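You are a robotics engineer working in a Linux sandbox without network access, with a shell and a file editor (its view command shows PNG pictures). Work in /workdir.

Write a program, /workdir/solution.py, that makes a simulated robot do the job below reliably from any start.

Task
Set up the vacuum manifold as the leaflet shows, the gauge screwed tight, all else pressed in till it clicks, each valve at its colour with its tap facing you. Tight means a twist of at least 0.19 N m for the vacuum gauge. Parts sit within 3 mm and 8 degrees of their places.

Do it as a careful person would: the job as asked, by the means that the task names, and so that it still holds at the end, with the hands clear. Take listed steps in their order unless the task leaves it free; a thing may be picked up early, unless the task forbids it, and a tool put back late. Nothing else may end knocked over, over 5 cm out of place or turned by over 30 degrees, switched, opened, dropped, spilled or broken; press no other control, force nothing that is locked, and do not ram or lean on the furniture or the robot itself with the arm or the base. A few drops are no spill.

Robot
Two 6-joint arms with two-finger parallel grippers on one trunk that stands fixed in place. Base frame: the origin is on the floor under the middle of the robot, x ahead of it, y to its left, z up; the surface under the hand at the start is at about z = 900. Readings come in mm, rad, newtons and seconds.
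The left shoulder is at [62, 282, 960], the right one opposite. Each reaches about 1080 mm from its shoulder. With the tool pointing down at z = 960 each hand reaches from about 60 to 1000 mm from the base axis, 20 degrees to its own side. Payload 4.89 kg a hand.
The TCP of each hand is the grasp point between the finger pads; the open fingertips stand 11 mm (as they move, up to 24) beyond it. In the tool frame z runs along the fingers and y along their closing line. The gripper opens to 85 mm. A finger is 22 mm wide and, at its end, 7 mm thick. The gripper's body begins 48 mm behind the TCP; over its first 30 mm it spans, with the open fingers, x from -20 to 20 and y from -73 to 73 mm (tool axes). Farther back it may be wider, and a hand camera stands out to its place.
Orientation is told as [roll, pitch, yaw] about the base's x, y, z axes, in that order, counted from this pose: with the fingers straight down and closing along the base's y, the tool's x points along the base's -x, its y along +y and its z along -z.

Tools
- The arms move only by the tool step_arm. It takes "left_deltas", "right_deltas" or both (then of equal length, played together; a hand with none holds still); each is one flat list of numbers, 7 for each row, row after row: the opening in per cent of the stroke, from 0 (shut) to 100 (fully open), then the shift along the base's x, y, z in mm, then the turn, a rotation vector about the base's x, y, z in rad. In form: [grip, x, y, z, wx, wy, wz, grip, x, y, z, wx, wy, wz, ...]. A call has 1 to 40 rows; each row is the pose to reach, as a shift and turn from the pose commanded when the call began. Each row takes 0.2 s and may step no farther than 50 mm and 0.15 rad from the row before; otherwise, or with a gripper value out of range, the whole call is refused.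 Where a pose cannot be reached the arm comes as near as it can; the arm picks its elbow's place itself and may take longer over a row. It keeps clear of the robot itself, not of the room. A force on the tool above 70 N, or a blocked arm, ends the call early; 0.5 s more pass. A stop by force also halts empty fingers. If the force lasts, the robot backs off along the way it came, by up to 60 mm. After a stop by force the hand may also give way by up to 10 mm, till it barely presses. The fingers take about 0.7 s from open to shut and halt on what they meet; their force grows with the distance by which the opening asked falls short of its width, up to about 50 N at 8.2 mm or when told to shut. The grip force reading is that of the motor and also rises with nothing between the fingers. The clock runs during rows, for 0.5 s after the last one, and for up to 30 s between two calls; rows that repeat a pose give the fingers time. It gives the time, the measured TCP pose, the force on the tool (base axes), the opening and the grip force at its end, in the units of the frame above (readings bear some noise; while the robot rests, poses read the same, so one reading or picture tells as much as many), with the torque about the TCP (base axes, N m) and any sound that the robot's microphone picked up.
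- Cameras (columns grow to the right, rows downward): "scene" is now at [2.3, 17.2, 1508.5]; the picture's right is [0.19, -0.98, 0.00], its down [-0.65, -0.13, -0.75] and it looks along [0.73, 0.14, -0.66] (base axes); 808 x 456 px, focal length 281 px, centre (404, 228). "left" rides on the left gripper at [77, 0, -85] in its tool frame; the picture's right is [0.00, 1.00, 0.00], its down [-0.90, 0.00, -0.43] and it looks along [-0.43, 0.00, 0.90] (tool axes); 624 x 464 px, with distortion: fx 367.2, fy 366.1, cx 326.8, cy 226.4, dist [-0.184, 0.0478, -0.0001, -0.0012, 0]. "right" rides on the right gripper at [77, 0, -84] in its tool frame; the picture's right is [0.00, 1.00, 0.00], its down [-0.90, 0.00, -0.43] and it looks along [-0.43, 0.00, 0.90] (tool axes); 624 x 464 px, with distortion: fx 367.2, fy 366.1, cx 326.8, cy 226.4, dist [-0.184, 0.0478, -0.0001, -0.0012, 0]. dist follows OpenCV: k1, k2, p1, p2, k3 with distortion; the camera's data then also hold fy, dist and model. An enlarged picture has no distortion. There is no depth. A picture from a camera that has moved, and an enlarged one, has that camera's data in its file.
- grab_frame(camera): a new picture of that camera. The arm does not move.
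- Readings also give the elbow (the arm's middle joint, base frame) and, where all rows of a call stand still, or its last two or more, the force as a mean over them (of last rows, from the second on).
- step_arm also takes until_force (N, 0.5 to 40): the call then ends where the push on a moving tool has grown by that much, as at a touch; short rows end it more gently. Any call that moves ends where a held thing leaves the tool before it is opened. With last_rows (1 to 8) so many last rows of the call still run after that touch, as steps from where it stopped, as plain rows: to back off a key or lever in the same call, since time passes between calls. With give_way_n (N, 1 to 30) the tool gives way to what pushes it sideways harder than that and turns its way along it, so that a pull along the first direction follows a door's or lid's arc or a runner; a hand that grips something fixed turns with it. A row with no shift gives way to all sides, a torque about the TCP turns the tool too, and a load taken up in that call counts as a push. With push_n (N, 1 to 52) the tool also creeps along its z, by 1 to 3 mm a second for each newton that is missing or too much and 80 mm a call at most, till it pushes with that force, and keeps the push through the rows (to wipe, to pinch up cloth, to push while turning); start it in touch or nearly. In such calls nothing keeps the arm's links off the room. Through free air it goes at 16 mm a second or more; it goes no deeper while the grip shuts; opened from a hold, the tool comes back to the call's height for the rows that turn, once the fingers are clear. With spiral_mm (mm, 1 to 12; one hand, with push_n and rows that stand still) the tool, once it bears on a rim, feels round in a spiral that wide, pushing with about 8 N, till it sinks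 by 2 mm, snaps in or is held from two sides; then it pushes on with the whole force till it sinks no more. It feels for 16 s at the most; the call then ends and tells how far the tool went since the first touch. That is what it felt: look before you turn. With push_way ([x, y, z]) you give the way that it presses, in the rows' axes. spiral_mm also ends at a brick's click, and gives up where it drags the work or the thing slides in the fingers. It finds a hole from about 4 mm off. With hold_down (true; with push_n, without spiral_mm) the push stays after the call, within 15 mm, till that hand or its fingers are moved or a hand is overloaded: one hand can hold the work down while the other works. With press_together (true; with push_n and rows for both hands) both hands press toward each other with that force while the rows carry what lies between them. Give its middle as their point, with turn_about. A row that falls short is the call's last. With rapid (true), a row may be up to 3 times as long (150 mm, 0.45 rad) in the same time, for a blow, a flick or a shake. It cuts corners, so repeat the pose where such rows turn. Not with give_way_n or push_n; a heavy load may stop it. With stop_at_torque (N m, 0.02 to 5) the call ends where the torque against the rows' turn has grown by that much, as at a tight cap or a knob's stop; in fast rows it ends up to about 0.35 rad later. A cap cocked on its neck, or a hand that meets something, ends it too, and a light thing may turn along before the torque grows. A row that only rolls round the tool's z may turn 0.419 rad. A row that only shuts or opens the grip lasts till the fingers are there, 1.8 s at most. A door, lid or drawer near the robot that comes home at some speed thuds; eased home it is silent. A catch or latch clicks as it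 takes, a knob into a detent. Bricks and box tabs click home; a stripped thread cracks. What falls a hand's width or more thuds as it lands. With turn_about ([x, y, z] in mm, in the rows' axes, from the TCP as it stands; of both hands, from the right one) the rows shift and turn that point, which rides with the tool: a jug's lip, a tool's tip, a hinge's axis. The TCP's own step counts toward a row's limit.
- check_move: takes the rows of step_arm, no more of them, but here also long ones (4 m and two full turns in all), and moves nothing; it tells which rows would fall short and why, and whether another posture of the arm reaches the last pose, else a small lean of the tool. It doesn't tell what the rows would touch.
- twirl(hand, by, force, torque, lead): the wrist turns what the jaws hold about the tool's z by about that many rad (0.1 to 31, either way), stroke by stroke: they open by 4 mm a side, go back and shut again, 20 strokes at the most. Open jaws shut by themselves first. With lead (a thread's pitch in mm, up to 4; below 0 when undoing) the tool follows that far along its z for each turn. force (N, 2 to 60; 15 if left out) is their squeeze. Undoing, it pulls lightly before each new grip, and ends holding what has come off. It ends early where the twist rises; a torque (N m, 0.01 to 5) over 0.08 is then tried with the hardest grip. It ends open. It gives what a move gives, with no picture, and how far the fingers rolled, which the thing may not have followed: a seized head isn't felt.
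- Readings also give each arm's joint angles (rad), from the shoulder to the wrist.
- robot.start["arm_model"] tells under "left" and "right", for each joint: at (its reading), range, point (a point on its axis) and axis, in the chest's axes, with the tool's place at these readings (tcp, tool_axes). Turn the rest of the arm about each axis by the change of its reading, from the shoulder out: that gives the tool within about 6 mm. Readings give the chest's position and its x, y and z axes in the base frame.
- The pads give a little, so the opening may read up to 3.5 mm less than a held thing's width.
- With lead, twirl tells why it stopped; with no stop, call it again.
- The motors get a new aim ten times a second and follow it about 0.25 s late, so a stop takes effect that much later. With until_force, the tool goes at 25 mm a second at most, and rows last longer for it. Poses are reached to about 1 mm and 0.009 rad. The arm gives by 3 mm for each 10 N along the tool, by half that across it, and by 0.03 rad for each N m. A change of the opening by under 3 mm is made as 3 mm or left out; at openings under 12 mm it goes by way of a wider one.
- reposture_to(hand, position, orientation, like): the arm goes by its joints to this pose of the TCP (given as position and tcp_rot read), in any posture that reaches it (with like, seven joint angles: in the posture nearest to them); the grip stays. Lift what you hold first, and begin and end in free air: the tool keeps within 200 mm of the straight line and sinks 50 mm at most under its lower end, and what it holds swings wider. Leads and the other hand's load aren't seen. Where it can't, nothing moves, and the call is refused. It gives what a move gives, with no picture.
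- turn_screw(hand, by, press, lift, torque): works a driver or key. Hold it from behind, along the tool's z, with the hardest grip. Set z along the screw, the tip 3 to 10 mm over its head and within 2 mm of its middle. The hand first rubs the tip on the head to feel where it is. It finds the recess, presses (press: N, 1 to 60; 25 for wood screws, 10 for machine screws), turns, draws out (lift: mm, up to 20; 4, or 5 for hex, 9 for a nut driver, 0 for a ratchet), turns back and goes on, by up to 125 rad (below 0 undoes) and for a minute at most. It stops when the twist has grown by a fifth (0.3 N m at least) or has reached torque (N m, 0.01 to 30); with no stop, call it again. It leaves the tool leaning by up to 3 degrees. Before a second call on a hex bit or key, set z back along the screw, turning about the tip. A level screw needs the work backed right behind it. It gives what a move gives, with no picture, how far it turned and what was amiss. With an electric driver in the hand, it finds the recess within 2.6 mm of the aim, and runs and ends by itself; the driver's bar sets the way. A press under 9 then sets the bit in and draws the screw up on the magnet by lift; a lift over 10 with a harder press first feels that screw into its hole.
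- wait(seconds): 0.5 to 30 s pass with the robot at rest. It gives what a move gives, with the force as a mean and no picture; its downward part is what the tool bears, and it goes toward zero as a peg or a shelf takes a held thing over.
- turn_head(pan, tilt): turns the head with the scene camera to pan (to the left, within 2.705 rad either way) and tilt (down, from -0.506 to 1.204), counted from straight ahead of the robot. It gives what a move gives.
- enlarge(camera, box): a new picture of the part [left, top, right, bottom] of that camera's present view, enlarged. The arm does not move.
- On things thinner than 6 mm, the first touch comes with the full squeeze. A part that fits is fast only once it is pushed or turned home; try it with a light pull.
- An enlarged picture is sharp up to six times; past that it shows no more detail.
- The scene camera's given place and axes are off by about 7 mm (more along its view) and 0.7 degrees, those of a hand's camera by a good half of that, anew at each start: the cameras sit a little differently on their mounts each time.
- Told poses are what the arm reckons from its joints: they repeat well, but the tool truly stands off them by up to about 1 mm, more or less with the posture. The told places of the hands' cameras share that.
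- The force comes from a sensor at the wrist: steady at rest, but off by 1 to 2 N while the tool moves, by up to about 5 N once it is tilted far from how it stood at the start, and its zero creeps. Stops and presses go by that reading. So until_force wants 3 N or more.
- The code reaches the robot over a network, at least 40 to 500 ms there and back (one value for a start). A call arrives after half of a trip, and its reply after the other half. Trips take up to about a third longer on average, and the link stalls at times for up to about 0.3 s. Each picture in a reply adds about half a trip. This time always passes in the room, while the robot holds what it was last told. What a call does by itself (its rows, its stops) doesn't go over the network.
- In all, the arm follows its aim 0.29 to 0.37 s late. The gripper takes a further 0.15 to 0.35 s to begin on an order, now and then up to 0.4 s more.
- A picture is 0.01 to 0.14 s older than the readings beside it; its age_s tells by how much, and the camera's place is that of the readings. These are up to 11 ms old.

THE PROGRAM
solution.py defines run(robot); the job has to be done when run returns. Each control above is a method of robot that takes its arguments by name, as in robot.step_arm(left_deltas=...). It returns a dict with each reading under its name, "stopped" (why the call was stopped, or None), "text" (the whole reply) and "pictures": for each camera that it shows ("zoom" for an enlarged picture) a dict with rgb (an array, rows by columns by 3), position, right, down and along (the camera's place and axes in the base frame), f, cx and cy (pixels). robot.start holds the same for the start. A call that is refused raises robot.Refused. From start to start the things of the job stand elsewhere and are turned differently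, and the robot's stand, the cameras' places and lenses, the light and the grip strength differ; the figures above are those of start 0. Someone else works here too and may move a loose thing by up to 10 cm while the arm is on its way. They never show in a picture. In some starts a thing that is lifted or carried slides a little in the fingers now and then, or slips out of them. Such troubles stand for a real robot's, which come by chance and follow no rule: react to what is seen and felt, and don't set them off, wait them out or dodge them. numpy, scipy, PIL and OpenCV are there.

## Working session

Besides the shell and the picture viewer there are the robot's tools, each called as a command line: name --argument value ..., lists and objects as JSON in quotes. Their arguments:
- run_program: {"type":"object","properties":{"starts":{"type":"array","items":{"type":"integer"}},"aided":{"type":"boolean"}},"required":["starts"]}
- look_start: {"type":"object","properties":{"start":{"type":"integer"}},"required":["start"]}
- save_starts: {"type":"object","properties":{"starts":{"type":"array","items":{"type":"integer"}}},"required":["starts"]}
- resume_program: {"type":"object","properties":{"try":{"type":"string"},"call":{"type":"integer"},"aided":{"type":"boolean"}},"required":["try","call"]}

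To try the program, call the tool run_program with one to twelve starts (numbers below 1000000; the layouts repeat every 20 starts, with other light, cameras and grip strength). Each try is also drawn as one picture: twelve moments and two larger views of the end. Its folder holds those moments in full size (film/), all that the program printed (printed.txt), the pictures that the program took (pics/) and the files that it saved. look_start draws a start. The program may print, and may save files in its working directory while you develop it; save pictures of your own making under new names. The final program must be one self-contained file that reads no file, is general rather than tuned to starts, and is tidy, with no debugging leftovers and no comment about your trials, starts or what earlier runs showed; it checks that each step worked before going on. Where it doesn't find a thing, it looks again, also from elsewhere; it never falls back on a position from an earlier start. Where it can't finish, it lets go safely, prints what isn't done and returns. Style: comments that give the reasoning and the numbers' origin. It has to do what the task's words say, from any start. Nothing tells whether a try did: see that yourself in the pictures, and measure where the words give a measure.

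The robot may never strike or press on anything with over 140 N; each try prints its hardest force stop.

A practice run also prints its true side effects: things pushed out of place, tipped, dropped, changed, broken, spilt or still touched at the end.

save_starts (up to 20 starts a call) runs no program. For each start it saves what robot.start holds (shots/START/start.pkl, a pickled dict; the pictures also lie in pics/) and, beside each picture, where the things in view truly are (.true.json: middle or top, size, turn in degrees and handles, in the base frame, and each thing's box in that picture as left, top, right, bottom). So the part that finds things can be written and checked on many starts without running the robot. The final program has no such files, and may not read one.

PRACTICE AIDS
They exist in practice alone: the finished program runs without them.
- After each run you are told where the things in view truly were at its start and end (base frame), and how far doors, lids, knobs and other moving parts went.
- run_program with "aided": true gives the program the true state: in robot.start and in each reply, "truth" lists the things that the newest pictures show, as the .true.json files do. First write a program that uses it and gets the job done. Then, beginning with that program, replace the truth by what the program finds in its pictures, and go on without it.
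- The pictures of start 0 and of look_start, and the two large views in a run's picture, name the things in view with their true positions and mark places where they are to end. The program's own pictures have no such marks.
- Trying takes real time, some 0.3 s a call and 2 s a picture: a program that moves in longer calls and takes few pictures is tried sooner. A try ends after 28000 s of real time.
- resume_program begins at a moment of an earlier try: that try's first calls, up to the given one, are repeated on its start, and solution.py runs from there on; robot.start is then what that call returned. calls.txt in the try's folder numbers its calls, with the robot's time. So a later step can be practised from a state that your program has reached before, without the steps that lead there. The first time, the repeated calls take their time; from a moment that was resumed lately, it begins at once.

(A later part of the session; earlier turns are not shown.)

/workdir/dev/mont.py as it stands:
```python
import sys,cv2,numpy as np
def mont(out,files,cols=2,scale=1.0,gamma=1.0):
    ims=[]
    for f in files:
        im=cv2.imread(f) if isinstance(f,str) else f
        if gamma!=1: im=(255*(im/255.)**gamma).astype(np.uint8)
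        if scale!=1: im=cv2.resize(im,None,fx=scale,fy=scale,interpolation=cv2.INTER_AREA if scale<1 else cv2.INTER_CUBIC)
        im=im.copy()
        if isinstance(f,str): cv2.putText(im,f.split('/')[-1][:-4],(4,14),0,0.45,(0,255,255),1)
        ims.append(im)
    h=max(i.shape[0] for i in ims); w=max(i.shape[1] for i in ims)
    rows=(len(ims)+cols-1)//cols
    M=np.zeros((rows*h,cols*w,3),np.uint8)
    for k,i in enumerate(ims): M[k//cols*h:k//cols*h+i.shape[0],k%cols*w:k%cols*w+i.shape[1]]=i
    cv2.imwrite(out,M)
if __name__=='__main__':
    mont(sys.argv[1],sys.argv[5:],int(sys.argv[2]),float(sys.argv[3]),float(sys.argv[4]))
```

```bash
cd /workdir && cat dev/wrap.py dev/x9.py dev/t_rec.py dev/t_fits.py dev/ov.py; ls runs | tail -30; ls dev
```

```text
# ---- development wrapper (not part of the solution) ----
import pickle,time,traceback,sys
np.set_printoptions(precision=2,suppress=True,linewidth=200)
LOG=dict(views=[],fits=[]); N=[0]; DEPTH=[0]; JOB=[None]
def say(*a): print(f"{N[0]:3d} {JOB[0].link.readings['time_s']:6.1f}"+' '*DEPTH[0],*a,flush=True)
_call=Link.call
def call(self,name,**k):
    r=_call(self,name,**k); N[0]+=1
    if r.get('stopped') or 'heard' in r['text']:
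        h='left' if 'left_deltas' in k or k.get('hand')=='left' else 'right'
        say('  .',name,h,(r.get('stopped') or '').replace('the force on the tool changed by as much as was asked','touch')[:75].replace('; the commanded pose is',''),[l for l in r['text'].split('\n') if 'heard' in l],r[h+'_position'],r[h+'_wrist_force'])
    return r
Link.call=call
_look=Hand.look
def look(self,at=None,span=None):
    v=_look(self,at,span); v.n=N[0]; LOG['views'].append(dict(n=v.n,side=self.side,tool=v.tool,camera=v.camera,white=v.white,width=self.width,truth=self.link.readings.get('truth'))); return v
Hand.look=look
def nameof(shapes):
    for k,p in [(p.name,p.shapes) for p in [*VALVES.values(),STOPPER,COLUMN,GAUGE]]+[('manifold',MANIFOLD),('tray',TRAY),('holder',HOLDER),('rack',RACK),('leaflet',LEAFLET)]:
        if p is shapes or p[0] is shapes[0] and len(p)<len(shapes): return k
_refine=refine
def refine(view,shapes,guess,*a,**k):
    s,T=_refine(view,shapes,guess,*a,**k)
    who=sys._getframe(1).f_code.co_name
    LOG['fits'].append(dict(n=getattr(view,'n',0),name=nameof(shapes),score=s,T=T,guess=guess,who=who,camera=view.camera,screens=[(P,[dict(t=type(x).__name__,**x.__dict__) if isinstance(x,Block) else None for x in sh]) for P,sh in view.screens]))
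    if who not in ('settle','find_racked') and not (who=='<genexpr>' and nameof(shapes) in ('tray','rack','holder','leaflet','manifold',None)):
        say('  fit',who,nameof(shapes),f'{s:.2f}',T[:3,3],'d',T[:3,3]-guess[:3,3],np.degrees(rotvec(T[:3,:3]@guess[:3,:3].T)).round(1))
    return s,T
def traced(cls,name,show=None):
    f=getattr(cls,name)
    def g(self,*a,**k):
        say(name,*[getattr(x,'side',getattr(x,'name',x if isinstance(x,(str,int)) else '')) for x in a]); DEPTH[0]+=1
        try: r=f(self,*a,**k)
        except Trouble as e:
            if not getattr(e,'said',0): say('!!',e); e.said=1
            raise
        finally: DEPTH[0]-=1
        if show: show(self,r,*a)
        return r
    setattr(cls,name,g)
def desc(p,T): return f"{p.name[:3]}{np.round(p.middle(T)).astype(int)}t{math.degrees(angle(T[:3,2],Z)):.0f}"
for n_ in 'set_up find_rack find_holder seek take take_top finish sits_wrong lay_down hand_over fetch line_up find_manifold enter press_home screw_tight take_racked recover fit_part'.split():
    if hasattr(Job,n_): traced(Job,n_)
traced(Job,'find_leaflet',lambda s,r:say('  leaflet',None if s.bench.leaflet is None else (s.bench.leaflet[:3,3],round(math.degrees(heading(s.bench.leaflet[:3,0])),1))))
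_spot=Bench.spot
def spot(self,view,part,pixel):
    s,T=_spot(self,view,part,pixel); s>0.3 and say('  spot',f'{s:.2f}',desc(part,T)); return s,T
Bench.spot=spot
_cal=Hand.calibrate
def cal(self,views,m):
    r=_cal(self,views,m); d=inv(MOUNT)@self.mount; say('  cal',f'{r[0]:.2f}',d[:3,3],np.degrees(rotvec(d[:3,:3])),r[1][:3,3]); return r
Hand.calibrate=cal
_bg=best_grasp
def best_grasp(hand,bench,part,place,c):
    t=time.process_time(); g=_bg(hand,bench,part,place,c)
    say('  grasp',hand.side,None if not g else f"c{g.cost:.2f} w{g.width} lean{math.degrees(angle(g.tool[:3,2],-Z)):.0f} yaw{math.degrees(heading(-g.tool[:3,0])):.0f} {g.tool[:3,3]}",f'{time.process_time()-t:.1f}s'); return g
_gr=Hand.grip
def gr(self,o):
    _gr(self,o); o==0 and say('  shut',self.side,self.width,self.read('gripper_force'),self.read('wrist_force'))
Hand.grip=gr
_cl=Scout.check_load
def cl(self,hand):
    _cl(self,hand); say('  load',f'w{hand.width}',hand.grasp[:3,3],'axis',hand.grasp[:3,2],'tap',hand.grasp[:3,0])
Scout.check_load=cl
_fp=Job.do_step
def fp(self,name,part,seat,attempt):
    dump(self,f's{N[0]}.pkl'); say('STEP',name,attempt,[desc(*e) for e in self.bench.loose]); _fp(self,name,part,seat,attempt)
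Job.do_step=fp
_en=Job.enter
def en(self,hand,home,*a):
    say('  home',home[:3,3]); r=_en(self,hand,home,*a); say('  entered',hand.tool[:3,3]-home[:3,3],hand.read('wrist_force')); self._home=home; return r
Job.enter=en
_ph=Job.press_home
def ph(self,hand,home):
    P=[]; pl=hand.play
    def play(*a,**k):
        r=pl(*a,**k); P.append(f"{hand.tool[2,3]-home[2,3]:.1f}:{hand.read('wrist_force')[2]:.0f}"+'*'*('heard' in r['text'])+'!'*bool(r['stopped'])); return r
    hand.play=play
    try: return _ph(self,hand,home)
    finally: del hand.play; say('  press',hand.part and hand.part.name,*P)
Job.press_home=ph
traced(Job,'nip_up',lambda s,r,h:say('  twist',round(r,2),h.tool[:3,3]))
PARTS={p.name:p for p in [*VALVES.values(),STOPPER,COLUMN,GAUGE]}
def dump(job,name='state.pkl'):
    b=job.bench
    pickle.dump(dict(start={k:(v if k!='pictures' else {c:dict(p,rgb=np.ones(p['rgb'].shape,np.uint8)*200 if 0 else p['rgb'][::1] if c!='scene' else None) for c,p in v.items()}) for k,v in job.link.start.items() if k!='truth'},n=N[0],bench={k:getattr(b,k) for k in 'tray manifold holder rack leaflet'.split()},loose=[(p.name,T) for p,T in b.loose],fitted={k:(p.name,T) for k,(p,T) in b.fitted.items()},
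        hands={h.side:dict(mount=h.mount,white=h.white,aim=h.aim,opening=h.opening,part=h.part and h.part.name,grasp=h.grasp) for h in (job.left,job.right)}),open(name,'wb'))
def restore(robot,path):
    d=pickle.load(open(path,'rb')); now=robot.start
    class R_:
        start=d['start']
        def __getattr__(s,k): return getattr(robot,k)
    job=Job(R_()); job.link.readings.update(now); JOB[0]=job; N[0]=d['n']; job.bench.__dict__.update(d['bench'])
    job.bench.loose=[(PARTS[n],T) for n,T in d['loose']]; job.bench.fitted={k:(PARTS[n],T) for k,(n,T) in d['fitted'].items()}
    for h in (job.left,job.right): h.__dict__.update(d['hands'][h.side]); h.part=PARTS.get(h.part)
    return job
_init=Scout.__init__
def init(self,robot): _init(self,robot); JOB[0]=self
Scout.__init__=init
_run=run
def main(robot): _run(robot)
def run(robot):
    out=sys.stdout; sys.stdout=open('log.txt','w')
    try: main(robot)
    except Exception: traceback.print_exc(file=sys.stdout)
    pickle.dump(LOG,open('dbg.pkl','wb')); sys.stdout.close(); sys.stdout=out
    L=open('log.txt').read().split('\n'); print('\n'.join([l[:120] for l in L if '!!' in l or 'Error' in l or 'Not done' in l][-6:])); print('cpu',round(time.process_time()))
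# fault injection in a whole job: my own fingers open while lifting or carrying
ARM=[None]; _c2=Link.call
def c2(self,name,**k):
    if ARM[0] and name=='step_arm':
        part,where,frac=ARM[0]
        for h in (JOB[0].left,JOB[0].right):
            r=k.get(h.side+'_deltas')
            if r and h.part is part and (r[-4]>50 and norm(vec(*r[-6:-4]))<1 if where=='lift' else norm(vec(*r[-6:-4]))>90):
                n=len(r)//7; i0=max(int(n*frac)-2,0) if where=='carry' else 3
                for i in range(i0,n): r[7*i]=min(100,100*(h.width+14)/STROKE)
                del r[7*(i0+4):]
                ARM[0]=None; _c2(self,name,**k); rep=_c2(self,'wait',seconds=1.0); rep['stopped']='INJECTED'; say('INJECT',part.name,where,h.tool[:3,3]); return rep
    return _c2(self,name,**k)
Link.call=c2
def main(robot):
    j=Job(robot); rng=np.random.default_rng(int(robot.start['pictures']['left']['rgb'].sum())%1000)
    persist('look',j.get_ready)
    for name,part,seat in steps():
        if name in DROPS: ARM[0]=part,rng.choice(['lift','carry','carry']),rng.uniform(.2,.95)
        try: persist(name,j.do_step,name,part,seat)
        except Trouble as t:
            print('Not done',name)
            if part is COLUMN: break
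            j.clear_hands()
    j.clear_hands()
DROPS=('the gauge','the column on valve 4')
import sys; A_=sys.argv[1:]; sys.argv=['x']
exec(open('/workdir/dev/ov.py').read())
def state(d,n):
    dumps=sorted((int(f.split('/s')[-1][:-4]),f) for f in glob.glob(d+'/s[0-9]*.pkl')); return bench_of(([f for k,f in dumps if k<=n] or [dumps[0][1]])[-1])
ims=[]
for a in A_:
    if not a.isdigit():
        if a in PARTS: part=PARTS[a]
        else: d,D=load(a)
        continue
    n=int(a); v=view_of(d,D,n); b=state(d,n); b.loose=[(p,T) for p,T in b.loose if p is not part or b.in_rack(p,T)]; v.screens+=b.screens(); t=time.time()
    P=list(b.sightings(v,part)); R=[b.spot(v,part,p) for p in P] if v.f>400 else []
    print(n,f'{time.time()-t:.1f}s',len(P),[f'{s:.2f} '+desc(part,T) for s,T in R if s>.25] if v.f>400 else [v.at_height(p,b.floor+12)[:2].round().tolist() for p in P])
    ims.append(label(draw(v,[(part.shapes,inv(v.camera)@T) for s,T in R if s>.3],gap=1.5),n))
sheet(ims[:9],3,560)
# agreement of true and false stopper fits under variants of the light offset
exec(open('/workdir/dev/ov.py').read().replace("__name__=='__main__'","0"))
import inspect
src=open('/workdir/src/30_view.py').read(); a=src.index('def match_edges'); b=src.index('def fit(')
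def variant(*subs):
    s=src[a:b]
    for x,y in subs: assert x in s; s=s.replace(x,y)
    exec(s,globals())
sets={'true':[],'false':[]}
for run in sys.argv[1:]:
    d,D=load(run); F=[f for f in D['fits'] if f['who']=='settle' and f['name']=='stopper']
    mid=lambda f:STOPPER.middle(f['T']); good=[f for f in F if f['score']>0.5]; out={}
    for f in F:
        k=(f['n'],tuple(np.round(mid(f)[:2]/25).astype(int)))
        if f['score']>out.get(k,{'score':0})['score']: out[k]=f
    seen=set()
    for f in out.values():
        t=any(norm(mid(g)-mid(f))<2.5 and g['T'][:3,2]@f['T'][:3,2]>.97 for g in good); fa=all(norm(mid(g)-mid(f))>15 for g in good) and f['score']>.27
        key=(tuple(np.round(mid(f)/6)),round(f['score']*25))
        if (t and f['score']<.5 or fa) and key not in seen:
            seen.add(key); v=view_of(d,D,f['n']); sets['true' if t else 'false'].append((v,f['T']))
for name,subs in [('now',[]),('w.15',[('+ 25','+ 0.15 * view.white.mean()')]),('w.08',[('+ 25','+ 0.08 * view.white.mean()')]),('chroma',[('@ CHANNELS.T','@ (CHANNELS*[[.7],[1.6],[1.6]]).T.astype(np.float32)'),('profile[..., 0].mean','1/.7*profile[..., 0].mean')]),
   ('stride',[('stride = max(1.0,','stride = max(1.5,')])]:
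    variant(*subs)
    print(name,*[f"{k} n{len(S)} {np.percentile([agreement(v,STOPPER.shapes,inv(v.camera)@T) for v,T in S],[0,10,50,90,100])}" for k,S in sets.items()])
# python3 dev/ov.py RUN n1 n2 ... [raw]: pictures of a run with the fits drawn in -> v/a.png
exec(open('/workdir/dev/lib.py').read())
SH={p.name:p.shapes for p in [*VALVES.values(),STOPPER,COLUMN,GAUGE]}; SH.update(manifold=MANIFOLD,tray=TRAY,holder=HOLDER,rack=RACK,leaflet=LEAFLET)
def load(run):
    d=glob.glob(f'/workdir/runs/{run}*')[0]; return d,pickle.load(open(d+'/dbg.pkl','rb'))
def view_of(d,D,n):
    k=[e['n'] for e in D['views']].index(n); e=D['views'][k]; v=View(loadpic(sorted(glob.glob(f'{d}/pics/*_zoom.png'),key=lambda s:int(s.split('/')[-1].split('_')[0]))[k-len(D['views'])]),e['camera'],e['white']); v.tool=e['tool']; v.screens=[(e['tool'],fingers(e['width']))]; v.e=e; return v
def sheet(ims,cols=3,w=560):
    ims=[cv2.resize(i,(w,int(w*.735)),interpolation=cv2.INTER_AREA) for i in ims]; cols=min(cols,len(ims))
    while len(ims)%cols: ims.append(ims[0]*0)
    cv2.imwrite('/workdir/v/a.png',np.vstack([np.hstack(ims[i:i+cols]) for i in range(0,len(ims),cols)]))
if __name__=='__main__' and len(sys.argv)>1:
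    ims=[]; raw='raw' in sys.argv
    for a in sys.argv[1:]:
        if a=='raw': continue
        if not a.isdigit() or len(a)==3 and a[0]=='0': d,D=load(a); continue
        n=int(a); v=view_of(d,D,n); best={}
        for f in D['fits']:
            if f['n']==n and f['name'] and f['score']>best.get(f['name'],{'score':0})['score']: best[f['name']]=f
        ims.append(label(draw(v,[] if raw else [(SH[k],inv(f['camera'])@f['T']) for k,f in best.items()],gap=1.0 if v.f>600 else 3),f"{n} "+' '.join(f"{k[:3]}{f['score']:.2f}" for k,f in best.items())))
    sheet(ims,3 if len(ims)!=4 else 2,560 if len(ims)>4 else 640)
PARTS={p.name:p for p in [*VALVES.values(),STOPPER,COLUMN,GAUGE]}
def bench_of(path):
    d=pickle.load(open(path,'rb')); b=Bench(); b.__dict__.update(d['bench']); b.loose=[(PARTS[n],T) for n,T in d['loose']]; b.fitted={k:(PARTS[n],T) for k,(n,T) in d['fitted'].items()}; return b
def desc(p,T): return f"{p.name[:3]}{np.round(p.middle(T)).astype(int)}t{math.degrees(angle(T[:3,2],Z)):.0f}h{math.degrees(heading(T[:3,2])):.0f}"
019_start51
019_start53
020_start0
020_start11
021_start0
021_start11
022_start0
022_start11
022_start13
023_start41
023_start42
023_start43
023_start44
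024_start45
024_start46
024_start47
024_start48
024_start49
024_start50
024_start52
024_start54
025_start48
026_start43
026_start46
027_start0
027_start1
027_start2
027_start3
027_start5
027_start7
base0.py
benches.pkl
build.py
d1.py
e1.py
e2.py
e3.py
e4.py
e5.py
e6.py
e7.py
g1.py
g2.py
lib.py
mc.py
mont.py
ov.py
plantest.py
pt2.py
sub.py
t_asm.py
t_drop.py
t_fits.py
t_rec.py
t_spot.py
wrap.py
x1.py
x2.py
x3.py
x4.py
x5.py
x6.py
x7.py
x8.py
x9.py
```

```bash
cd /workdir && grep -h "  press" runs/023*/log.txt runs/024*/log.txt runs/027*/log.txt | sed 's/^ *[0-9]* *[0-9.]* *//' | awk '{k=$2 $3; if ($2=="stopper"||$2=="column") k=$2; else k="valve"; c[k]++; if (c[k]<=7) print}' | cut -c1-170; echo; grep -n "blue" runs/027_start0/log.txt | tail -30 | cut -c1-220; cat dev/lib.py
```

```text
press_home left 
press_home left 
press_home left 
press_home left 
press_home left 
press_home left 
press_home right 
press stopper 1.9:9 1.8:15 0.7:19* 0.7:27 0.7:0
press stopper 2.1:8 2.0:14 1.1:19* 1.1:26 1.1:1
press column 7.5:6 7.4:12 7.4:17 7.3:23 7.6:1
press column 7.4:6 7.4:12 7.5:17 7.4:22 7.3:27 7.6:1
press column -0.4:6 -1.3:10* -1.4:16 -1.4:21 -1.3:3
press column 0.4:6 0.4:11 0.4:15 0.3:21 0.4:-2
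press column 0.3:6 0.3:11 0.3:19 0.2:24 0.2:1
press column 0.5:8 -0.5:12* -0.5:18 -0.6:25 -0.6:1
press stopper 2.0:7 1.9:14 0.8:19* 0.8:2
press stopper 1.8:6 1.7:14 1.6:19 0.5:25* 0.6:-0
press column 0.8:7 -0.3:11* -0.4:18 -0.4:23 -0.4:4
press stopper 0.6:8 0.6:14 -0.3:20* -0.2:1
press stopper 1.0:8 -0.0:13* -0.0:19 -0.0:27 -0.0:1
press stopper 1.0:8 0.9:14 0.9:19 0.8:26 0.1:31* 0.1:1

241:304  774.6 fit_part blue valve 
242:304  774.6  fetch blue valve 
243:304  774.6   seek blue valve
246:304  774.6   take left blue valve  
254:319  816.5   take right blue valve  
260:330  849.3      fit check_load blue valve 0.72 [ 528.51   21.95 1068.6 ] d [ 0.6   0.16 -0.39] [0.1 0.4 1. ]
264:340  876.5     fit check_load blue valve 0.61 [610.7   82.8  982.54] d [ 0.21 -1.03 -0.59] [-0.2  0.1  0.6]
272:350  893.6     press blue valve 7.1:7 6.2:12 4.8:18 4.2:23 3.3:28 -0.3:28* -0.3:1
274:352  898.0 sits_wrong left blue valve 
276:354  898.0    fit <genexpr> blue valve 0.75 [611.    83.77 964.29] d [-0.05 -0.08  0.18] [0.7 0.1 2.7]
277:354  898.0    fit <genexpr> blue valve 0.75 [611.01  83.78 964.34] d [-0.05 -0.07 -0.78] [0.7 0.1 2.7]
import glob,pickle,sys,json,time
sys.path.insert(0,'/workdir/dev')
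from mont import mont
for _f in sorted(glob.glob('/workdir/src/*.py')): exec(compile(open(_f).read(),_f,'exec'))
np.set_printoptions(precision=2,suppress=True,linewidth=160)
def told(pic): return pose(Rotation.from_matrix(np.stack([pic['right'],pic['down'],pic['along']],1)).as_matrix(),pic['position'])
def loadpic(path):
    p=json.load(open(path[:-4]+'.json')); p={k:(np.array(v) if isinstance(v,list) else v) for k,v in p.items()}; p['rgb']=cv2.imread(path)[...,::-1].copy(); return p
def draw(view,items,gamma=0.7,gap=0.6):
    im=(255*(np.clip(view.rgb[...,::-1],0,255)/255)**gamma).astype(np.uint8).copy()
    for shapes,place in items:
        P,_=outline(shapes,inv(place)[:3,3],gap); L=apply(place,P)
        if len(P)==0: continue
        for u in view.pixels(L[view.shows(L)]): cv2.circle(im,(int(u[0]*16),int(u[1]*16)),12,(255,0,255),-1,cv2.LINE_AA,4)
    return im
def geofit(make,g0,viewsets,reaches=(1.5,1,.6,.4,.3,.3),gap=0.8,sig=None):
    """joint fit of geometry g and a free pose per (view,place)"""
    g=np.array(g0,float); places=[p.copy() for _,p in viewsets]; n=len(g)
    for reach in reaches:
        rows=[];rhs=[];N=n+6*len(places)
        for k,(v,_) in enumerate(viewsets):
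            pl=places[k]; sh=make(g); m=match_edges(v,sh,pl,reach,gap)
            if not m: continue
            P,nr,fo,st,sc=m; e=((v.pixels(apply(pl,P))-fo)*nr).sum(1)*sc
            J=np.zeros((len(P),N)); eye=inv(pl)[:3,3]
            from scipy.spatial import cKDTree
            A,At=join([s.edges(eye,gap) for s in sh]); idx=cKDTree(np.c_[A]).query(P)[1]
            for i in range(n):
                for d in(1e-3,-1e-3):
                    B,_=join([s.edges(eye,gap) for s in make(g+d*np.eye(n)[i])])
                    if len(B)==len(A): J[:,i]=(((v.pixels(apply(pl,B[idx]))-fo)*nr).sum(1)*sc-e)/d; break
            for i in range(6): J[:,n+6*k+i]=(((v.pixels(apply(pl@step6(1e-4*np.eye(6)[i]),P))-fo)*nr).sum(1)*sc-e)/1e-4
            w=np.sqrt(st)/(1+(e/max(.3*reach,.6*sc))**2)/(.05+.5*sc)
            rows.append(J*w[:,None]); rhs.append(-e*w)
        J=np.vstack(rows+[np.diag(np.r_[1/np.array(sig if sig is not None else [1.]*n),np.tile([.3,.3,.3,5,5,5],len(places))])]); r=np.concatenate(rhs+[np.zeros(N)])
        d=np.linalg.lstsq(J,r,rcond=None)[0]; g+=d[:n]
        places=[p@step6(d[n+6*k:n+6*k+6]) for k,p in enumerate(places)]
    return g,places
import os
def logs(pattern='runs/01[012]_start*'):
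    for d in sorted(glob.glob('/workdir/'+pattern),key=lambda s:int(s.split('start')[1])):
        if os.path.exists(d+'/log.pkl'): yield int(d.split('start')[1]),pickle.load(open(d+'/log.pkl','rb'))
def bgr(p): return np.ascontiguousarray(p['rgb'][...,::-1]).astype(np.uint8)
def label(im,t): im=im.copy(); cv2.putText(im,str(t),(4,22),0,0.8,(0,255,255),2); return im
def calib(L,h):
    E=[e for e in L if e['tag']=='pads' and e['h']==h]; V=[View(e['pic'],MOUNT,1) for e in E]
    best=search(V[0],pads(E[0]['w']),[np.eye(4)],grid((10,10,14),0.8),0.8)[0]
    M0=inv(best[1])@MOUNT
    x,a=fit([(v,pads(e['w']),lambda x:inv(M0@step6(x))) for v,e in zip(V,E)],np.zeros(6),lambda x:x/np.r_[[3]*3,[.005]*3],(1.5,1,.7,.5,.4,.4),gap=.7)
    return M0@step6(x),a,best[0]
def geofit2(make,g0,viewsets,sig,psig,reaches=(2,1.5,1.2,1,.8,.6,.5,.4,.4),gap=0.7):
    """like geofit, with poses anchored to their start"""
    from scipy.spatial import cKDTree
    g=np.array(g0,float); n=len(g); xs=np.zeros((len(viewsets),6))
    for reach in reaches:
        rows=[];rhs=[];N=n+xs.size
        for k,(v,p0) in enumerate(viewsets):
            pl=p0@step6(xs[k]); sh=make(g); m=match_edges(v,sh,pl,reach,gap)
            if not m: continue
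            P,nr,fo,st,sc=m; e=((v.pixels(apply(pl,P))-fo)*nr).sum(1)*sc
            J=np.zeros((len(P),N)); eye=inv(pl)[:3,3]
            A,At=join([s.edges(eye,gap) for s in sh]); idx=cKDTree(A).query(P)[1]
            for i in range(n):
                for d in(1e-3,-1e-3):
                    B,_=join([s.edges(eye,gap) for s in make(g+d*np.eye(n)[i])])
                    if len(B)==len(A): J[:,i]=(((v.pixels(apply(pl,B[idx]))-fo)*nr).sum(1)*sc-e)/d; break
            for i in range(6): J[:,n+6*k+i]=(((v.pixels(apply(p0@step6(xs[k]+1e-4*np.eye(6)[i]),P))-fo)*nr).sum(1)*sc-e)/1e-4
            w=np.sqrt(st)/(1+(e/max(.3*reach,.6*sc))**2)/(.5+.5*sc)
            rows.append(J*w[:,None]); rhs.append(-e*w)
        S=np.r_[1/np.array(sig),np.tile(1/np.array(psig),len(xs))]
        d=np.linalg.lstsq(np.vstack(rows+[np.diag(S)]),np.concatenate(rhs+[-S*np.r_[g-g0,xs.ravel()]]),rcond=None)[0]; g+=d[:n]; xs+=d[n:].reshape(-1,6)
    return g,[p@step6(x) for (_,p),x in zip(viewsets,xs)]
```

```bash
cd /workdir && python3 - <<'E'
import glob,re,numpy as np
rows={'stopper':[], 'valve':[], 'column':[]}
for f in sorted(glob.glob('runs/02[3-7]*/log.txt')):
    for l in open(f):
        m=re.match(r'\s*\d+\s+[\d.]+\s+press (stopper|column|\w+ valve) (.*)',l)
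        if m:
            k='valve' if 'valve' in m[1] else m[1]
            st=[re.match(r'(-?[\d.]+):(-?\d+)(\*?)(!?)',s).groups() for s in m[2].split()]
            z=[float(s[0]) for s in st]; F=[int(s[1]) for s in st]; c=[i for i,s in enumerate(st) if s[2]]
            rows[k].append((f[5:16],z[0],min(z),max(F),c[0] if c else -1,len(st),any(s[3] for s in st),m[2]))
for k,R in rows.items():
    print(k,len(R),'first z',np.percentile([r[1] for r in R],[0,10,50,90,100]),'min z',np.percentile([r[2] for r in R],[0,10,50,90,100]),'F',np.percentile([r[3] for r in R],[0,10,50,90,100]),'stops',sum(r[6] for r in R))
    for r in R:
        if r[4]<0 or r[2]<-2.2: print('   ',r[0],r[7][:150])
E
```

```text
stopper 28 first z [0.6 1.  1.6 2.  2.2] min z [-0.3  0.   0.5  0.8  1.1] F [19.  22.1 26.  29.6 32. ] stops 0
valve 56 first z [5.5 5.9 7.  7.7 8.2] min z [-1.2 -0.7 -0.2  0.5  0.6] F [20.  21.  23.  29.5 36. ] stops 3
column 70 first z [-7.   -6.11  0.5   2.24  9.9 ] min z [-33.3  -15.86  -0.05   0.52   8.4 ] F [17. 20. 24. 29. 51.] stops 0
    024_start45 7.5:6 7.4:12 7.4:17 7.3:23 7.6:1
    024_start45 7.4:6 7.4:12 7.5:17 7.4:22 7.3:27 7.6:1
    024_start45 0.4:6 0.4:11 0.4:15 0.3:21 0.4:-2
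    024_start45 0.3:6 0.3:11 0.3:19 0.2:24 0.2:1
    024_start46 0.1:3 0.1:11 0.1:16 0.0:24 0.1:-2
    024_start46 0.2:5 0.1:12 0.2:17 0.2:24 0.1:30 -0.1:36 -2.3:38 -5.5:38 -9.5:38 -9.5:43 -16.3:38 -16.3:43 -16.4:0
    024_start47 0.0:5 0.0:10 0.0:17 0.0:-0
    024_start48 0.3:3 0.2:10 0.2:14 0.2:18 0.2:-0
    024_start49 1.0:7 1.0:12 0.7:19 0.7:24 0.6:30 0.5:36 0.5:41 0.2:47 -0.1:51 -0.0:-0
    024_start50 0.2:5 0.2:10 0.2:17 0.2:-3
    024_start52 -0.0:4 -0.0:9 -0.0:15 -0.1:20 -0.0:-3
    027_start0/ 0.5:5 0.4:11 0.4:17 0.4:22 0.6:-3
    027_start0/ 8.7:6 8.7:13 8.6:19 8.4:26 8.6:0
    027_start0/ 8.5:6 8.5:13 8.4:18 8.3:25 8.5:0
    027_start0/ 8.5:5 8.4:13 8.3:19 8.2:26 8.3:1
    027_start0/ 5.3:0 1.6:1 0.1:4 0.1:11 0.0:17 -0.1:25 -0.1:31 0.0:38 -0.1:43 -0.5:48 -7.5:43 -7.6:49 -7.4:3
    027_start0/ -6.3:0 -7.3:6 -7.3:12 -7.3:19 -7.4:25 -7.5:32 -7.3:38 -7.3:44 -7.6:51 -7.5:2
    027_start0/ -6.2:-0 -7.5:6 -7.5:11 -7.5:17 -7.7:25 -7.7:30 -7.8:38 -7.9:43 -8.5:49 -29.3:16 -29.5:22 -29.6:28 -29.7:0
    027_start0/ -6.5:0 -9.4:0 -13.9:0 -16.7:0 -20.9:-0 -24.2:0 -27.5:-0 -30.1:2 -30.5:8 -30.6:15 -31.8:20 -32.0:26 -31.7:2
    027_start0/ -6.3:0 -9.8:-1 -13.4:-1 -16.7:-1 -20.0:-0 -24.2:0 -27.2:-0 -31.3:0 -32.2:4 -32.4:11 -32.8:17 -33.0:23 -32.2:2
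    027_start0/ -6.1:-0 -10.6:0 -13.5:0 -16.6:1 -20.5:-1 -23.6:-0 -28.0:-0 -30.7:0 -32.7:4 -32.7:10 -32.8:18 -33.3:24 -32.8:3
    027_start0/ -6.4:0 -10.3:0 -13.5:0 -17.3:0 -20.7:0 -23.8:-1 -27.9:-0 -31.0:-0 -32.4:4 -32.5:10 -32.7:17 -33.1:23 -32.6:3
    027_start0/ -7.0:0 -9.8:-0 -13.7:-0 -16.7:1 -20.4:-0 -23.7:0 -27.7:-0 -30.8:0 -32.0:6 -32.2:11 -32.4:17 -32.6:25 -32.2:1
    027_start0/ 9.9:6 9.8:13 9.3:18 9.1:24 8.9:29 8.8:37 6.1:38 2.8:38 -1.4:38 -5.3:36 -6.8:41 -7.1:46 -7.1:-0
    027_start0/ -6.4:0 -9.6:0 -13.7:1 -14.8:5 -15.3:11 -15.8:16* -15.8:24 -15.7:0
    027_start1/ 0.4:5 0.4:10 0.4:16 0.1:21 0.1:-1
    027_start1/ -0.1:6 -0.2:11 -0.2:18 -0.2:-2
    027_start5/ 0.6:6 0.6:12 0.5:17 0.5:25 0.5:0
    027_start7/ -0.4:7 -0.4:13 -0.4:19 -0.4:-2
```

```bash
cd /workdir && for r in 024_start46 024_start49; do echo == $r; grep -n -B14 -A22 -E "press column.*(:38|:51)" runs/$r/log.txt | cut -c1-190 | head -60; done
```

```text
== 024_start46
355-432  937.8     fit locate manifold 0.46 [661.92  95.05 963.7 ] d [ 0.   -0.36  1.93] [0.1 0.1 0.1]
356-435  946.5    fit check_manifold manifold 0.63 [661.28  94.45 963.84] d [-0.64 -0.6   0.14] [-0.   0.3  0. ]
357-436  946.5    fit <genexpr> column 0.72 [661.31 154.48 995.8 ] d [ 0.14  0.09 -0.16] [-0.1  0.1 -0. ]
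358-436  946.5    fit <genexpr> column 0.72 [661.31 154.48 995.8 ] d [ 0.14  0.09 -0.16] [-0.1  0.1 -0. ]
359-436  946.5 finish column  
360-436  946.5  take_top column  
361-436  946.5     grasp right None 0.2s
362-436  946.5     grasp right c0.08 w18.4 lean10 yaw45 [ 659.63  152.82 1057.98] 0.1s
363-436  946.5   take right column  
364-436  946.5      grasp right c0.08 w18.4 lean10 yaw45 [ 659.63  152.82 1057.98] 0.1s
365-438  949.9      fit find_again column 0.71 [661.39 154.81 996.05] d [0.08 0.33 0.25] [ 0.1 -0.   0. ]
366-438  949.9      grasp right c0.00 w18.4 lean10 yaw45 [ 659.7   153.09 1058.23] 0.0s
367-442  957.7      shut right 18.8 52.3 [ 0.4 -0.4  0.3]
368-442  957.7  press_home right 
369:455  973.1    press column 0.2:5 0.1:12 0.2:17 0.2:24 0.1:30 -0.1:36 -2.3:38 -5.5:38 -9.5:38 -9.5:43 -16.3:38 -16.3:43 -16.4:0
370-457  976.5 sits_wrong right column 
371-458  976.5    fit check_manifold manifold 0.63 [661.49  94.91 963.68] d [ 0.21  0.46 -0.16] [-0.   0.1 -0.1]
372-459  976.5    fit <genexpr> column 0.67 [661.57 154.88 995.93] d [0.05 0.02 0.15] [-0.2  0.2 -0. ]
373-459  976.5    fit <genexpr> column 0.67 [661.57 154.88 995.93] d [0.05 0.02 0.15] [-0.2  0.2 -0. ]
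374-459  976.5 STEP the column on valve 4 0 ['col[ 673 -190  942]t0', 'col[ 673 -240  942]t0']
375-459  976.5 fit_part column 
376-459  976.5  fetch column 
377-459  976.5   seek column
378-459  976.5   take_top column  
379-459  976.5      grasp right c0.02 w18.4 lean0 yaw45 [ 672.68 -190.02  978.65] 0.0s
380-459  976.5    take right column  
381-459  976.5       grasp right c0.02 w18.4 lean0 yaw45 [ 672.68 -190.02  978.65] 0.0s
382-461  980.2       fit find_again column 0.69 [ 672.67 -189.81  916.58] d [-0.43  0.3   0.32] [0.1 0.2 0. ]
383-461  980.2       grasp right c0.00 w18.4 lean0 yaw45 [ 672.48 -189.84  978.97] 0.0s
384-465  987.8       shut right 18.8 52.9 [-0.2 -0.8  0.4]
385-466  990.1  line_up right 
386-469  995.4     fit check_load column 0.71 [ 660.42   74.5  1015.24] d [-0.45  0.    0.36] [-0.2 -0.2 -0. ]
387-469  995.4     load w18.4 [-0.25 -0.28 62.42] axis [ 0.    0.01 -1.  ] tap [-0.7  -0.71 -0.01]
388-470  995.4     fit check_manifold manifold 0.63 [661.46  94.82 963.55] d [-0.03 -0.09 -0.13] [ 0.  -0.   0.1]
389-470  995.4    home [ 661.28   74.45 1057.93]
390-470  995.4  enter right  
391-472 1000.1     . step_arm right stopped in row 11 (right hand): touch; the commanded pose now lies on the r [] [661.0, 74.7, 1059.2] [-0.9, -0.3, 1.0]
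== 024_start49
370-464  995.1     fit locate manifold 0.51 [661.34  94.66 963.68] d [-0.09 -0.23  1.54] [-0.   0.3  0.1]
371-467 1003.8    fit check_manifold manifold 0.55 [662.07  94.25 963.91] d [ 0.73 -0.41  0.23] [-0.1  0.2  0.2]
372-468 1003.8    fit <genexpr> column 0.65 [662.   154.23 996.37] d [-0.12 -0.04  0.49] [-0.1  0.1 -0. ]
373-468 1003.8    fit <genexpr> column 0.65 [662.   154.23 996.37] d [-0.12 -0.04  0.49] [-0.1  0.1 -0. ]
374-468 1003.8 finish column  
375-468 1003.8  take_top column  
376-468 1003.8     grasp right None 0.2s
377-468 1003.8     grasp right c0.08 w18.4 lean10 yaw45 [ 660.34  152.74 1058.56] 0.1s
378-468 1003.8   take right column  
379-468 1003.8      grasp right c0.08 w18.4 lean10 yaw45 [ 660.34  152.74 1058.56] 0.1s
380-470 1007.3      fit find_again column 0.66 [662.24 154.37 996.54] d [0.24 0.14 0.17] [ 0.2 -0.1  0. ]
381-470 1007.3      grasp right c0.00 w18.4 lean10 yaw45 [ 660.46  152.64 1058.72] 0.0s
382-474 1014.9      shut right 18.5 58.9 [0.  0.3 0.6]
383-474 1014.9  press_home right 
384:484 1027.4    press column 1.0:7 1.0:12 0.7:19 0.7:24 0.6:30 0.5:36 0.5:41 0.2:47 -0.1:51 -0.0:-0
385-486 1030.8 sits_wrong right column 
386-487 1030.8    fit check_manifold manifold 0.57 [662.15  94.31 963.42] d [ 0.07  0.06 -0.49] [ 0.1 -0.  -0. ]
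387-488 1030.8    fit <genexpr> column 0.66 [662.28 154.3  996.22] d [0.06 0.04 0.7 ] [-0.3  0.2 -0. ]
388-488 1030.8    fit <genexpr> column 0.66 [662.28 154.29 996.24] d [ 0.06  0.04 -0.29] [-0.2  0.2 -0. ]
389-488 1030.8 STEP the column on valve 4 0 ['col[ 673 -191  942]t0', 'col[ 673 -241  942]t1']
390-488 1030.8 fit_part column 
391-488 1030.8  fetch column 
392-488 1030.8   seek column
393-488 1030.8   take_top column  
394-488 1030.8      grasp right c0.02 w18.4 lean0 yaw45 [ 672.74 -190.43  979.06] 0.0s
395-488 1030.8    take right column  
396-488 1030.8       grasp right c0.02 w18.4 lean0 yaw45 [ 672.74 -190.43  979.06] 0.0s
397-490 1034.5       fit find_again column 0.60 [ 673.36 -190.44  916.85] d [0.27 0.23 0.18] [0.3 0.  0. ]
398-490 1034.5       grasp right c0.00 w18.4 lean0 yaw45 [ 673.03 -190.54  979.24] 0.0s
399-494 1042.2       shut right 18.8 59.1 [ 0.1  0.2 -0.1]
400-495 1044.5  line_up right 
401-498 1049.9     fit check_load column 0.64 [ 661.8    73.91 1015.69] d [-0.26 -0.05  0.44] [0.1 0.2 0. ]
402-498 1049.9     load w18.8 [ 0.15  0.06 62.84] axis [-0.01 -0.   -1.  ] tap [-0.71 -0.71  0.01]
403-499 1049.9     fit check_manifold manifold 0.59 [662.21  94.52 963.81] d [0.06 0.21 0.39] [-0.  0.  0.]
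404-499 1049.9    home [ 661.87   74.32 1058.62]
405-499 1049.9  enter right  
406-501 1054.7   press_home right 
```

```bash
cd /workdir && n=$(grep -n "8.7:6 8.7:13" runs/027_start0/log.txt | cut -d: -f1); sed -n "$((n-14)),$((n+22))p" runs/027_start0/log.txt | cut -c1-190; echo ...; n=$(grep -n "9.9:6 9.8:13" runs/027_start0/log.txt | cut -d: -f1); sed -n "$((n-14)),$((n+22))p" runs/027_start0/log.txt | cut -c1-190
```

```text
452 1103.8      grasp right c0.00 w18.4 lean4 yaw15 [ 628.02 -134.9   978.07] 0.0s
452 1103.8    take right column  
452 1103.8       grasp right c0.00 w18.4 lean4 yaw15 [ 628.02 -134.9   978.07] 0.0s
454 1108.8       fit find_again column 0.41 [ 629.79 -140.81  916.35] d [ 0.38 -1.55  0.49] [-1.4 -0.2 -0.4]
454 1108.8       grasp right c0.00 w18.4 lean6 yaw15 [ 628.26 -134.96  978.44] 0.0s
458 1118.5       shut right 18.5 49.6 [-1.1  0.7 -0.2]
459 1121.2  line_up right 
462 1127.2     fit check_load column 0.50 [ 609.29   83.29 1016.4 ] d [-2.36 -2.02  1.39] [-1.1  1.1 -0. ]
462 1127.2     load w18.5 [ 2.82 -0.66 61.95] axis [-0.03  0.01 -1.  ] tap [-0.97 -0.26  0.03]
463 1127.2     fit check_manifold manifold 0.69 [611.68 144.78 964.16] d [0.08 0.16 0.18] [-0.1  0.1  0. ]
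463 1127.2    home [ 611.65   86.03 1058.37]
463 1127.2  enter right  
465 1133.0     . step_arm right stopped in row 6 (right hand): touch; the commanded pose now lies on the ro [] [611.8, 85.7, 1067.1] [-0.7, -0.1, 0.6]
465 1133.0   press_home right 
470 1140.8     press column 8.7:6 8.7:13 8.6:19 8.4:26 8.6:0
473 1146.8     . step_arm right stopped in row 7 (right hand): touch; the commanded pose now lies on the ro [] [611.1, 85.3, 1066.9] [-0.5, -0.1, 0.2]
473 1146.8   press_home right 
478 1154.8     press column 8.5:6 8.5:13 8.4:18 8.3:25 8.5:0
481 1160.3     . step_arm right stopped in row 6 (right hand): touch; the commanded pose now lies on the ro [] [612.8, 87.3, 1066.8] [-1.0, 1.1, 0.5]
481 1160.3   press_home right 
486 1168.4     press column 8.5:5 8.4:13 8.3:19 8.2:26 8.3:1
489 1174.2     . step_arm right stopped in row 7 (right hand): touch; the commanded pose now lies on the ro [] [610.3, 86.6, 1066.8] [-1.2, -0.1, 0.3]
489 1174.2   press_home right 
502 1195.0     press column 5.3:0 1.6:1 0.1:4 0.1:11 0.0:17 -0.1:25 -0.1:31 0.0:38 -0.1:43 -0.5:48 -7.5:43 -7.6:49 -7.4:3
505 1202.6   press_home right 
515 1219.1     press column -6.3:0 -7.3:6 -7.3:12 -7.3:19 -7.4:25 -7.5:32 -7.3:38 -7.3:44 -7.6:51 -7.5:2
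518 1226.7   press_home right 
531 1247.0     press column -6.2:-0 -7.5:6 -7.5:11 -7.5:17 -7.7:25 -7.7:30 -7.8:38 -7.9:43 -8.5:49 -29.3:16 -29.5:22 -29.6:28 -29.7:0
534 1255.8   press_home right 
547 1276.4     press column -6.5:0 -9.4:0 -13.9:0 -16.7:0 -20.9:-0 -24.2:0 -27.5:-0 -30.1:2 -30.5:8 -30.6:15 -31.8:20 -32.0:26 -31.7:2
550 1285.2   press_home right 
563 1305.4     press column -6.3:0 -9.8:-1 -13.4:-1 -16.7:-1 -20.0:-0 -24.2:0 -27.2:-0 -31.3:0 -32.2:4 -32.4:11 -32.8:17 -33.0:23 -32.2:2
566 1314.4   press_home right 
579 1335.0     press column -6.1:-0 -10.6:0 -13.5:0 -16.6:1 -20.5:-1 -23.6:-0 -28.0:-0 -30.7:0 -32.7:4 -32.7:10 -32.8:18 -33.3:24 -32.8:3
582 1344.0   press_home right 
595 1364.3     press column -6.4:0 -10.3:0 -13.5:0 -17.3:0 -20.7:0 -23.8:-1 -27.9:-0 -31.0:-0 -32.4:4 -32.5:10 -32.7:17 -33.1:23 -32.6:3
598 1373.3   press_home right 
...
705 1619.8   take_top column  
705 1619.8      grasp right c0.02 w18.4 lean1 yaw-12 [434.02  -0.26 971.39] 0.0s
705 1619.8    take right column  
705 1619.8       grasp right c0.02 w18.4 lean1 yaw-12 [434.02  -0.26 971.39] 0.0s
708 1628.3       grasp right c0.00 w18.4 lean0 yaw-12 [433.71  -0.36 971.4 ] 0.0s
712 1638.4       shut right 18.7 49.6 [-1.   1.2  0.6]
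713 1641.2  line_up right 
715 1644.1     fit check_load column 0.77 [ 612.01   85.02 1012.8 ] d [-0.09  0.13 -0.11] [ 0.   0.1 -0. ]
715 1644.1     load w18.7 [ 0.17  0.17 61.98] axis [-0.   -0.01 -1.  ] tap [-0.26 -0.97  0.01]
716 1644.1     fit check_manifold manifold 0.56 [612.18 144.75 963.61] d [-0.42 -0.56  1.49] [-0.4  0.3 -0. ]
716 1644.1    home [ 611.17   85.15 1057.74]
716 1644.1  enter right  
718 1649.6     . step_arm right stopped in row 5 (right hand): touch; the commanded pose now lies on the ro [] [611.5, 85.2, 1067.6] [-0.9, 0.7, 0.9]
718 1649.6   press_home right 
731 1670.1     press column 9.9:6 9.8:13 9.3:18 9.1:24 8.9:29 8.8:37 6.1:38 2.8:38 -1.4:38 -5.3:36 -6.8:41 -7.1:46 -7.1:-0
734 1677.7   press_home right 
740 1686.9      . step_arm right  ['heard: snap'] [609.3, 86.8, 1041.9] [-4.1, 1.0, 16.2]
742 1690.6     press column -6.4:0 -9.6:0 -13.7:1 -14.8:5 -15.3:11 -15.8:16* -15.8:24 -15.7:0
742 1690.6    entered [ -1.77   1.15 -15.74] [-1.2  2.7  0.1]
744 1694.9 sits_wrong right column 
745 1694.9    fit check_manifold manifold 0.59 [611.98 144.22 963.36] d [-0.2  -0.53 -0.26] [-0.1  0.  -0. ]
746 1694.9    fit <genexpr> column 0.72 [610.95  84.81 995.88] d [-0.36  0.45  0.25] [-0.6 -0.6 -0.1]
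746 1694.9    fit <genexpr> column 0.72 [610.95  84.81 995.88] d [-0.36  0.45  0.25] [-0.6 -0.6 -0.1]
```

```bash
cd /workdir && for r in 024_start46 024_start49; do echo == $r; n=$(grep -n "STEP the column on valve 2 0" runs/$r/log.txt | cut -d: -f1); sed -n "$((n+9)),$((n+34))p" runs/$r/log.txt | cut -c1-200; done
```

```text
== 024_start46
411  902.9       grasp right c0.00 w18.4 lean0 yaw-15 [ 742.32 -190.41  979.15] 0.0s
415  910.7       shut right 18.4 53.4 [-0.6 -0.6  0.1]
416  913.0  line_up right 
418  916.4     fit check_load column 0.70 [ 661.03  155.08 1013.89] d [0.37 0.16 0.23] [ 0.3 -0.3 -0. ]
418  916.4     load w18.4 [-0.58  0.27 62.17] axis [ 0.01 -0.01 -1.  ] tap [-0.97  0.26 -0.01]
419  916.4     fit check_manifold manifold 0.50 [660.96  94.62 963.69] d [-0.27  0.15  0.04] [0.  0.1 0. ]
419  916.4    home [ 661.2   154.87 1057.88]
419  916.4  enter right  
421  921.1     . step_arm right stopped in row 11 (right hand): touch; the commanded pose now lies on the r ['heard: snap'] [661.1, 154.4, 1058.1] [0.0, -1.3, -0.8]
421  921.1   press_home right 
426  927.2     press column 0.1:3 0.1:11 0.1:16 0.0:24 0.1:-2
426  927.2    entered [ 0.1  -0.27  0.12] [ 0.5 -0.6 -2.3]
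428  930.2  !! the right arm fell short of its goal
With the column on valve 2: the right arm fell short of its goal.
428  930.2 STEP the column on valve 2 1 ['col[ 673 -190  942]t0', 'col[ 673 -240  942]t0']
428  930.2 recover column 
428  930.2  find_manifold left
432  937.8     fit locate manifold 0.46 [661.92  95.05 963.7 ] d [ 0.   -0.36  1.93] [0.1 0.1 0.1]
435  946.5    fit check_manifold manifold 0.63 [661.28  94.45 963.84] d [-0.64 -0.6   0.14] [-0.   0.3  0. ]
436  946.5    fit <genexpr> column 0.72 [661.31 154.48 995.8 ] d [ 0.14  0.09 -0.16] [-0.1  0.1 -0. ]
436  946.5    fit <genexpr> column 0.72 [661.31 154.48 995.8 ] d [ 0.14  0.09 -0.16] [-0.1  0.1 -0. ]
436  946.5 finish column  
436  946.5  take_top column  
436  946.5     grasp right None 0.2s
436  946.5     grasp right c0.08 w18.4 lean10 yaw45 [ 659.63  152.82 1057.98] 0.1s
436  946.5   take right column  
== 024_start49
443  959.6       grasp right c0.00 w18.4 lean0 yaw15 [ 742.86 -240.6   979.75] 0.0s
447  967.5       shut right 18.5 58.6 [0.1 0.2 0.1]
448  969.8  line_up right 
450  973.6     fit check_load column 0.63 [ 662.56  153.92 1014.75] d [-0.15 -0.36 -0.11] [ 0.   0.2 -0. ]
450  973.6     load w18.5 [ 0.95  0.08 62.39] axis [-0. -0. -1.] tap [-0.97 -0.26  0.  ]
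451  973.6     fit check_manifold manifold 0.57 [661.85  94.46 963.96] d [-0.01  0.22  0.12] [ 0.1 -0.   0.1]
451  973.6    home [ 662.28  155.   1058.38]
451  973.6  enter right  
453  978.3     . step_arm right stopped in row 11 (right hand): touch; the commanded pose now lies on the r [] [662.9, 154.8, 1059.9] [0.2, 0.4, 0.1]
453  978.3   press_home right 
455  980.5      . step_arm right  ['heard: snap'] [661.9, 154.7, 1058.3] [-0.5, 0.3, 11.6]
458  984.4     press column 1.3:7 -0.1:12* -0.1:17 -0.1:24 0.2:2
458  984.4    entered [0.52 0.2  0.22] [-0.7  0.   2.5]
460  987.4  !! the right arm fell short of its goal
With the column on valve 2: the right arm fell short of its goal.
460  987.4 STEP the column on valve 2 1 ['col[ 673 -191  942]t0', 'col[ 673 -241  942]t1']
460  987.4 recover column 
460  987.4  find_manifold left
464  995.1     fit locate manifold 0.51 [661.34  94.66 963.68] d [-0.09 -0.23  1.54] [-0.   0.3  0.1]
467 1003.8    fit check_manifold manifold 0.55 [662.07  94.25 963.91] d [ 0.73 -0.41  0.23] [-0.1  0.2  0.2]
468 1003.8    fit <genexpr> column 0.65 [662.   154.23 996.37] d [-0.12 -0.04  0.49] [-0.1  0.1 -0. ]
468 1003.8    fit <genexpr> column 0.65 [662.   154.23 996.37] d [-0.12 -0.04  0.49] [-0.1  0.1 -0. ]
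468 1003.8 finish column  
468 1003.8  take_top column  
468 1003.8     grasp right None 0.2s
468 1003.8     grasp right c0.08 w18.4 lean10 yaw45 [ 660.34  152.74 1058.56] 0.1s
```

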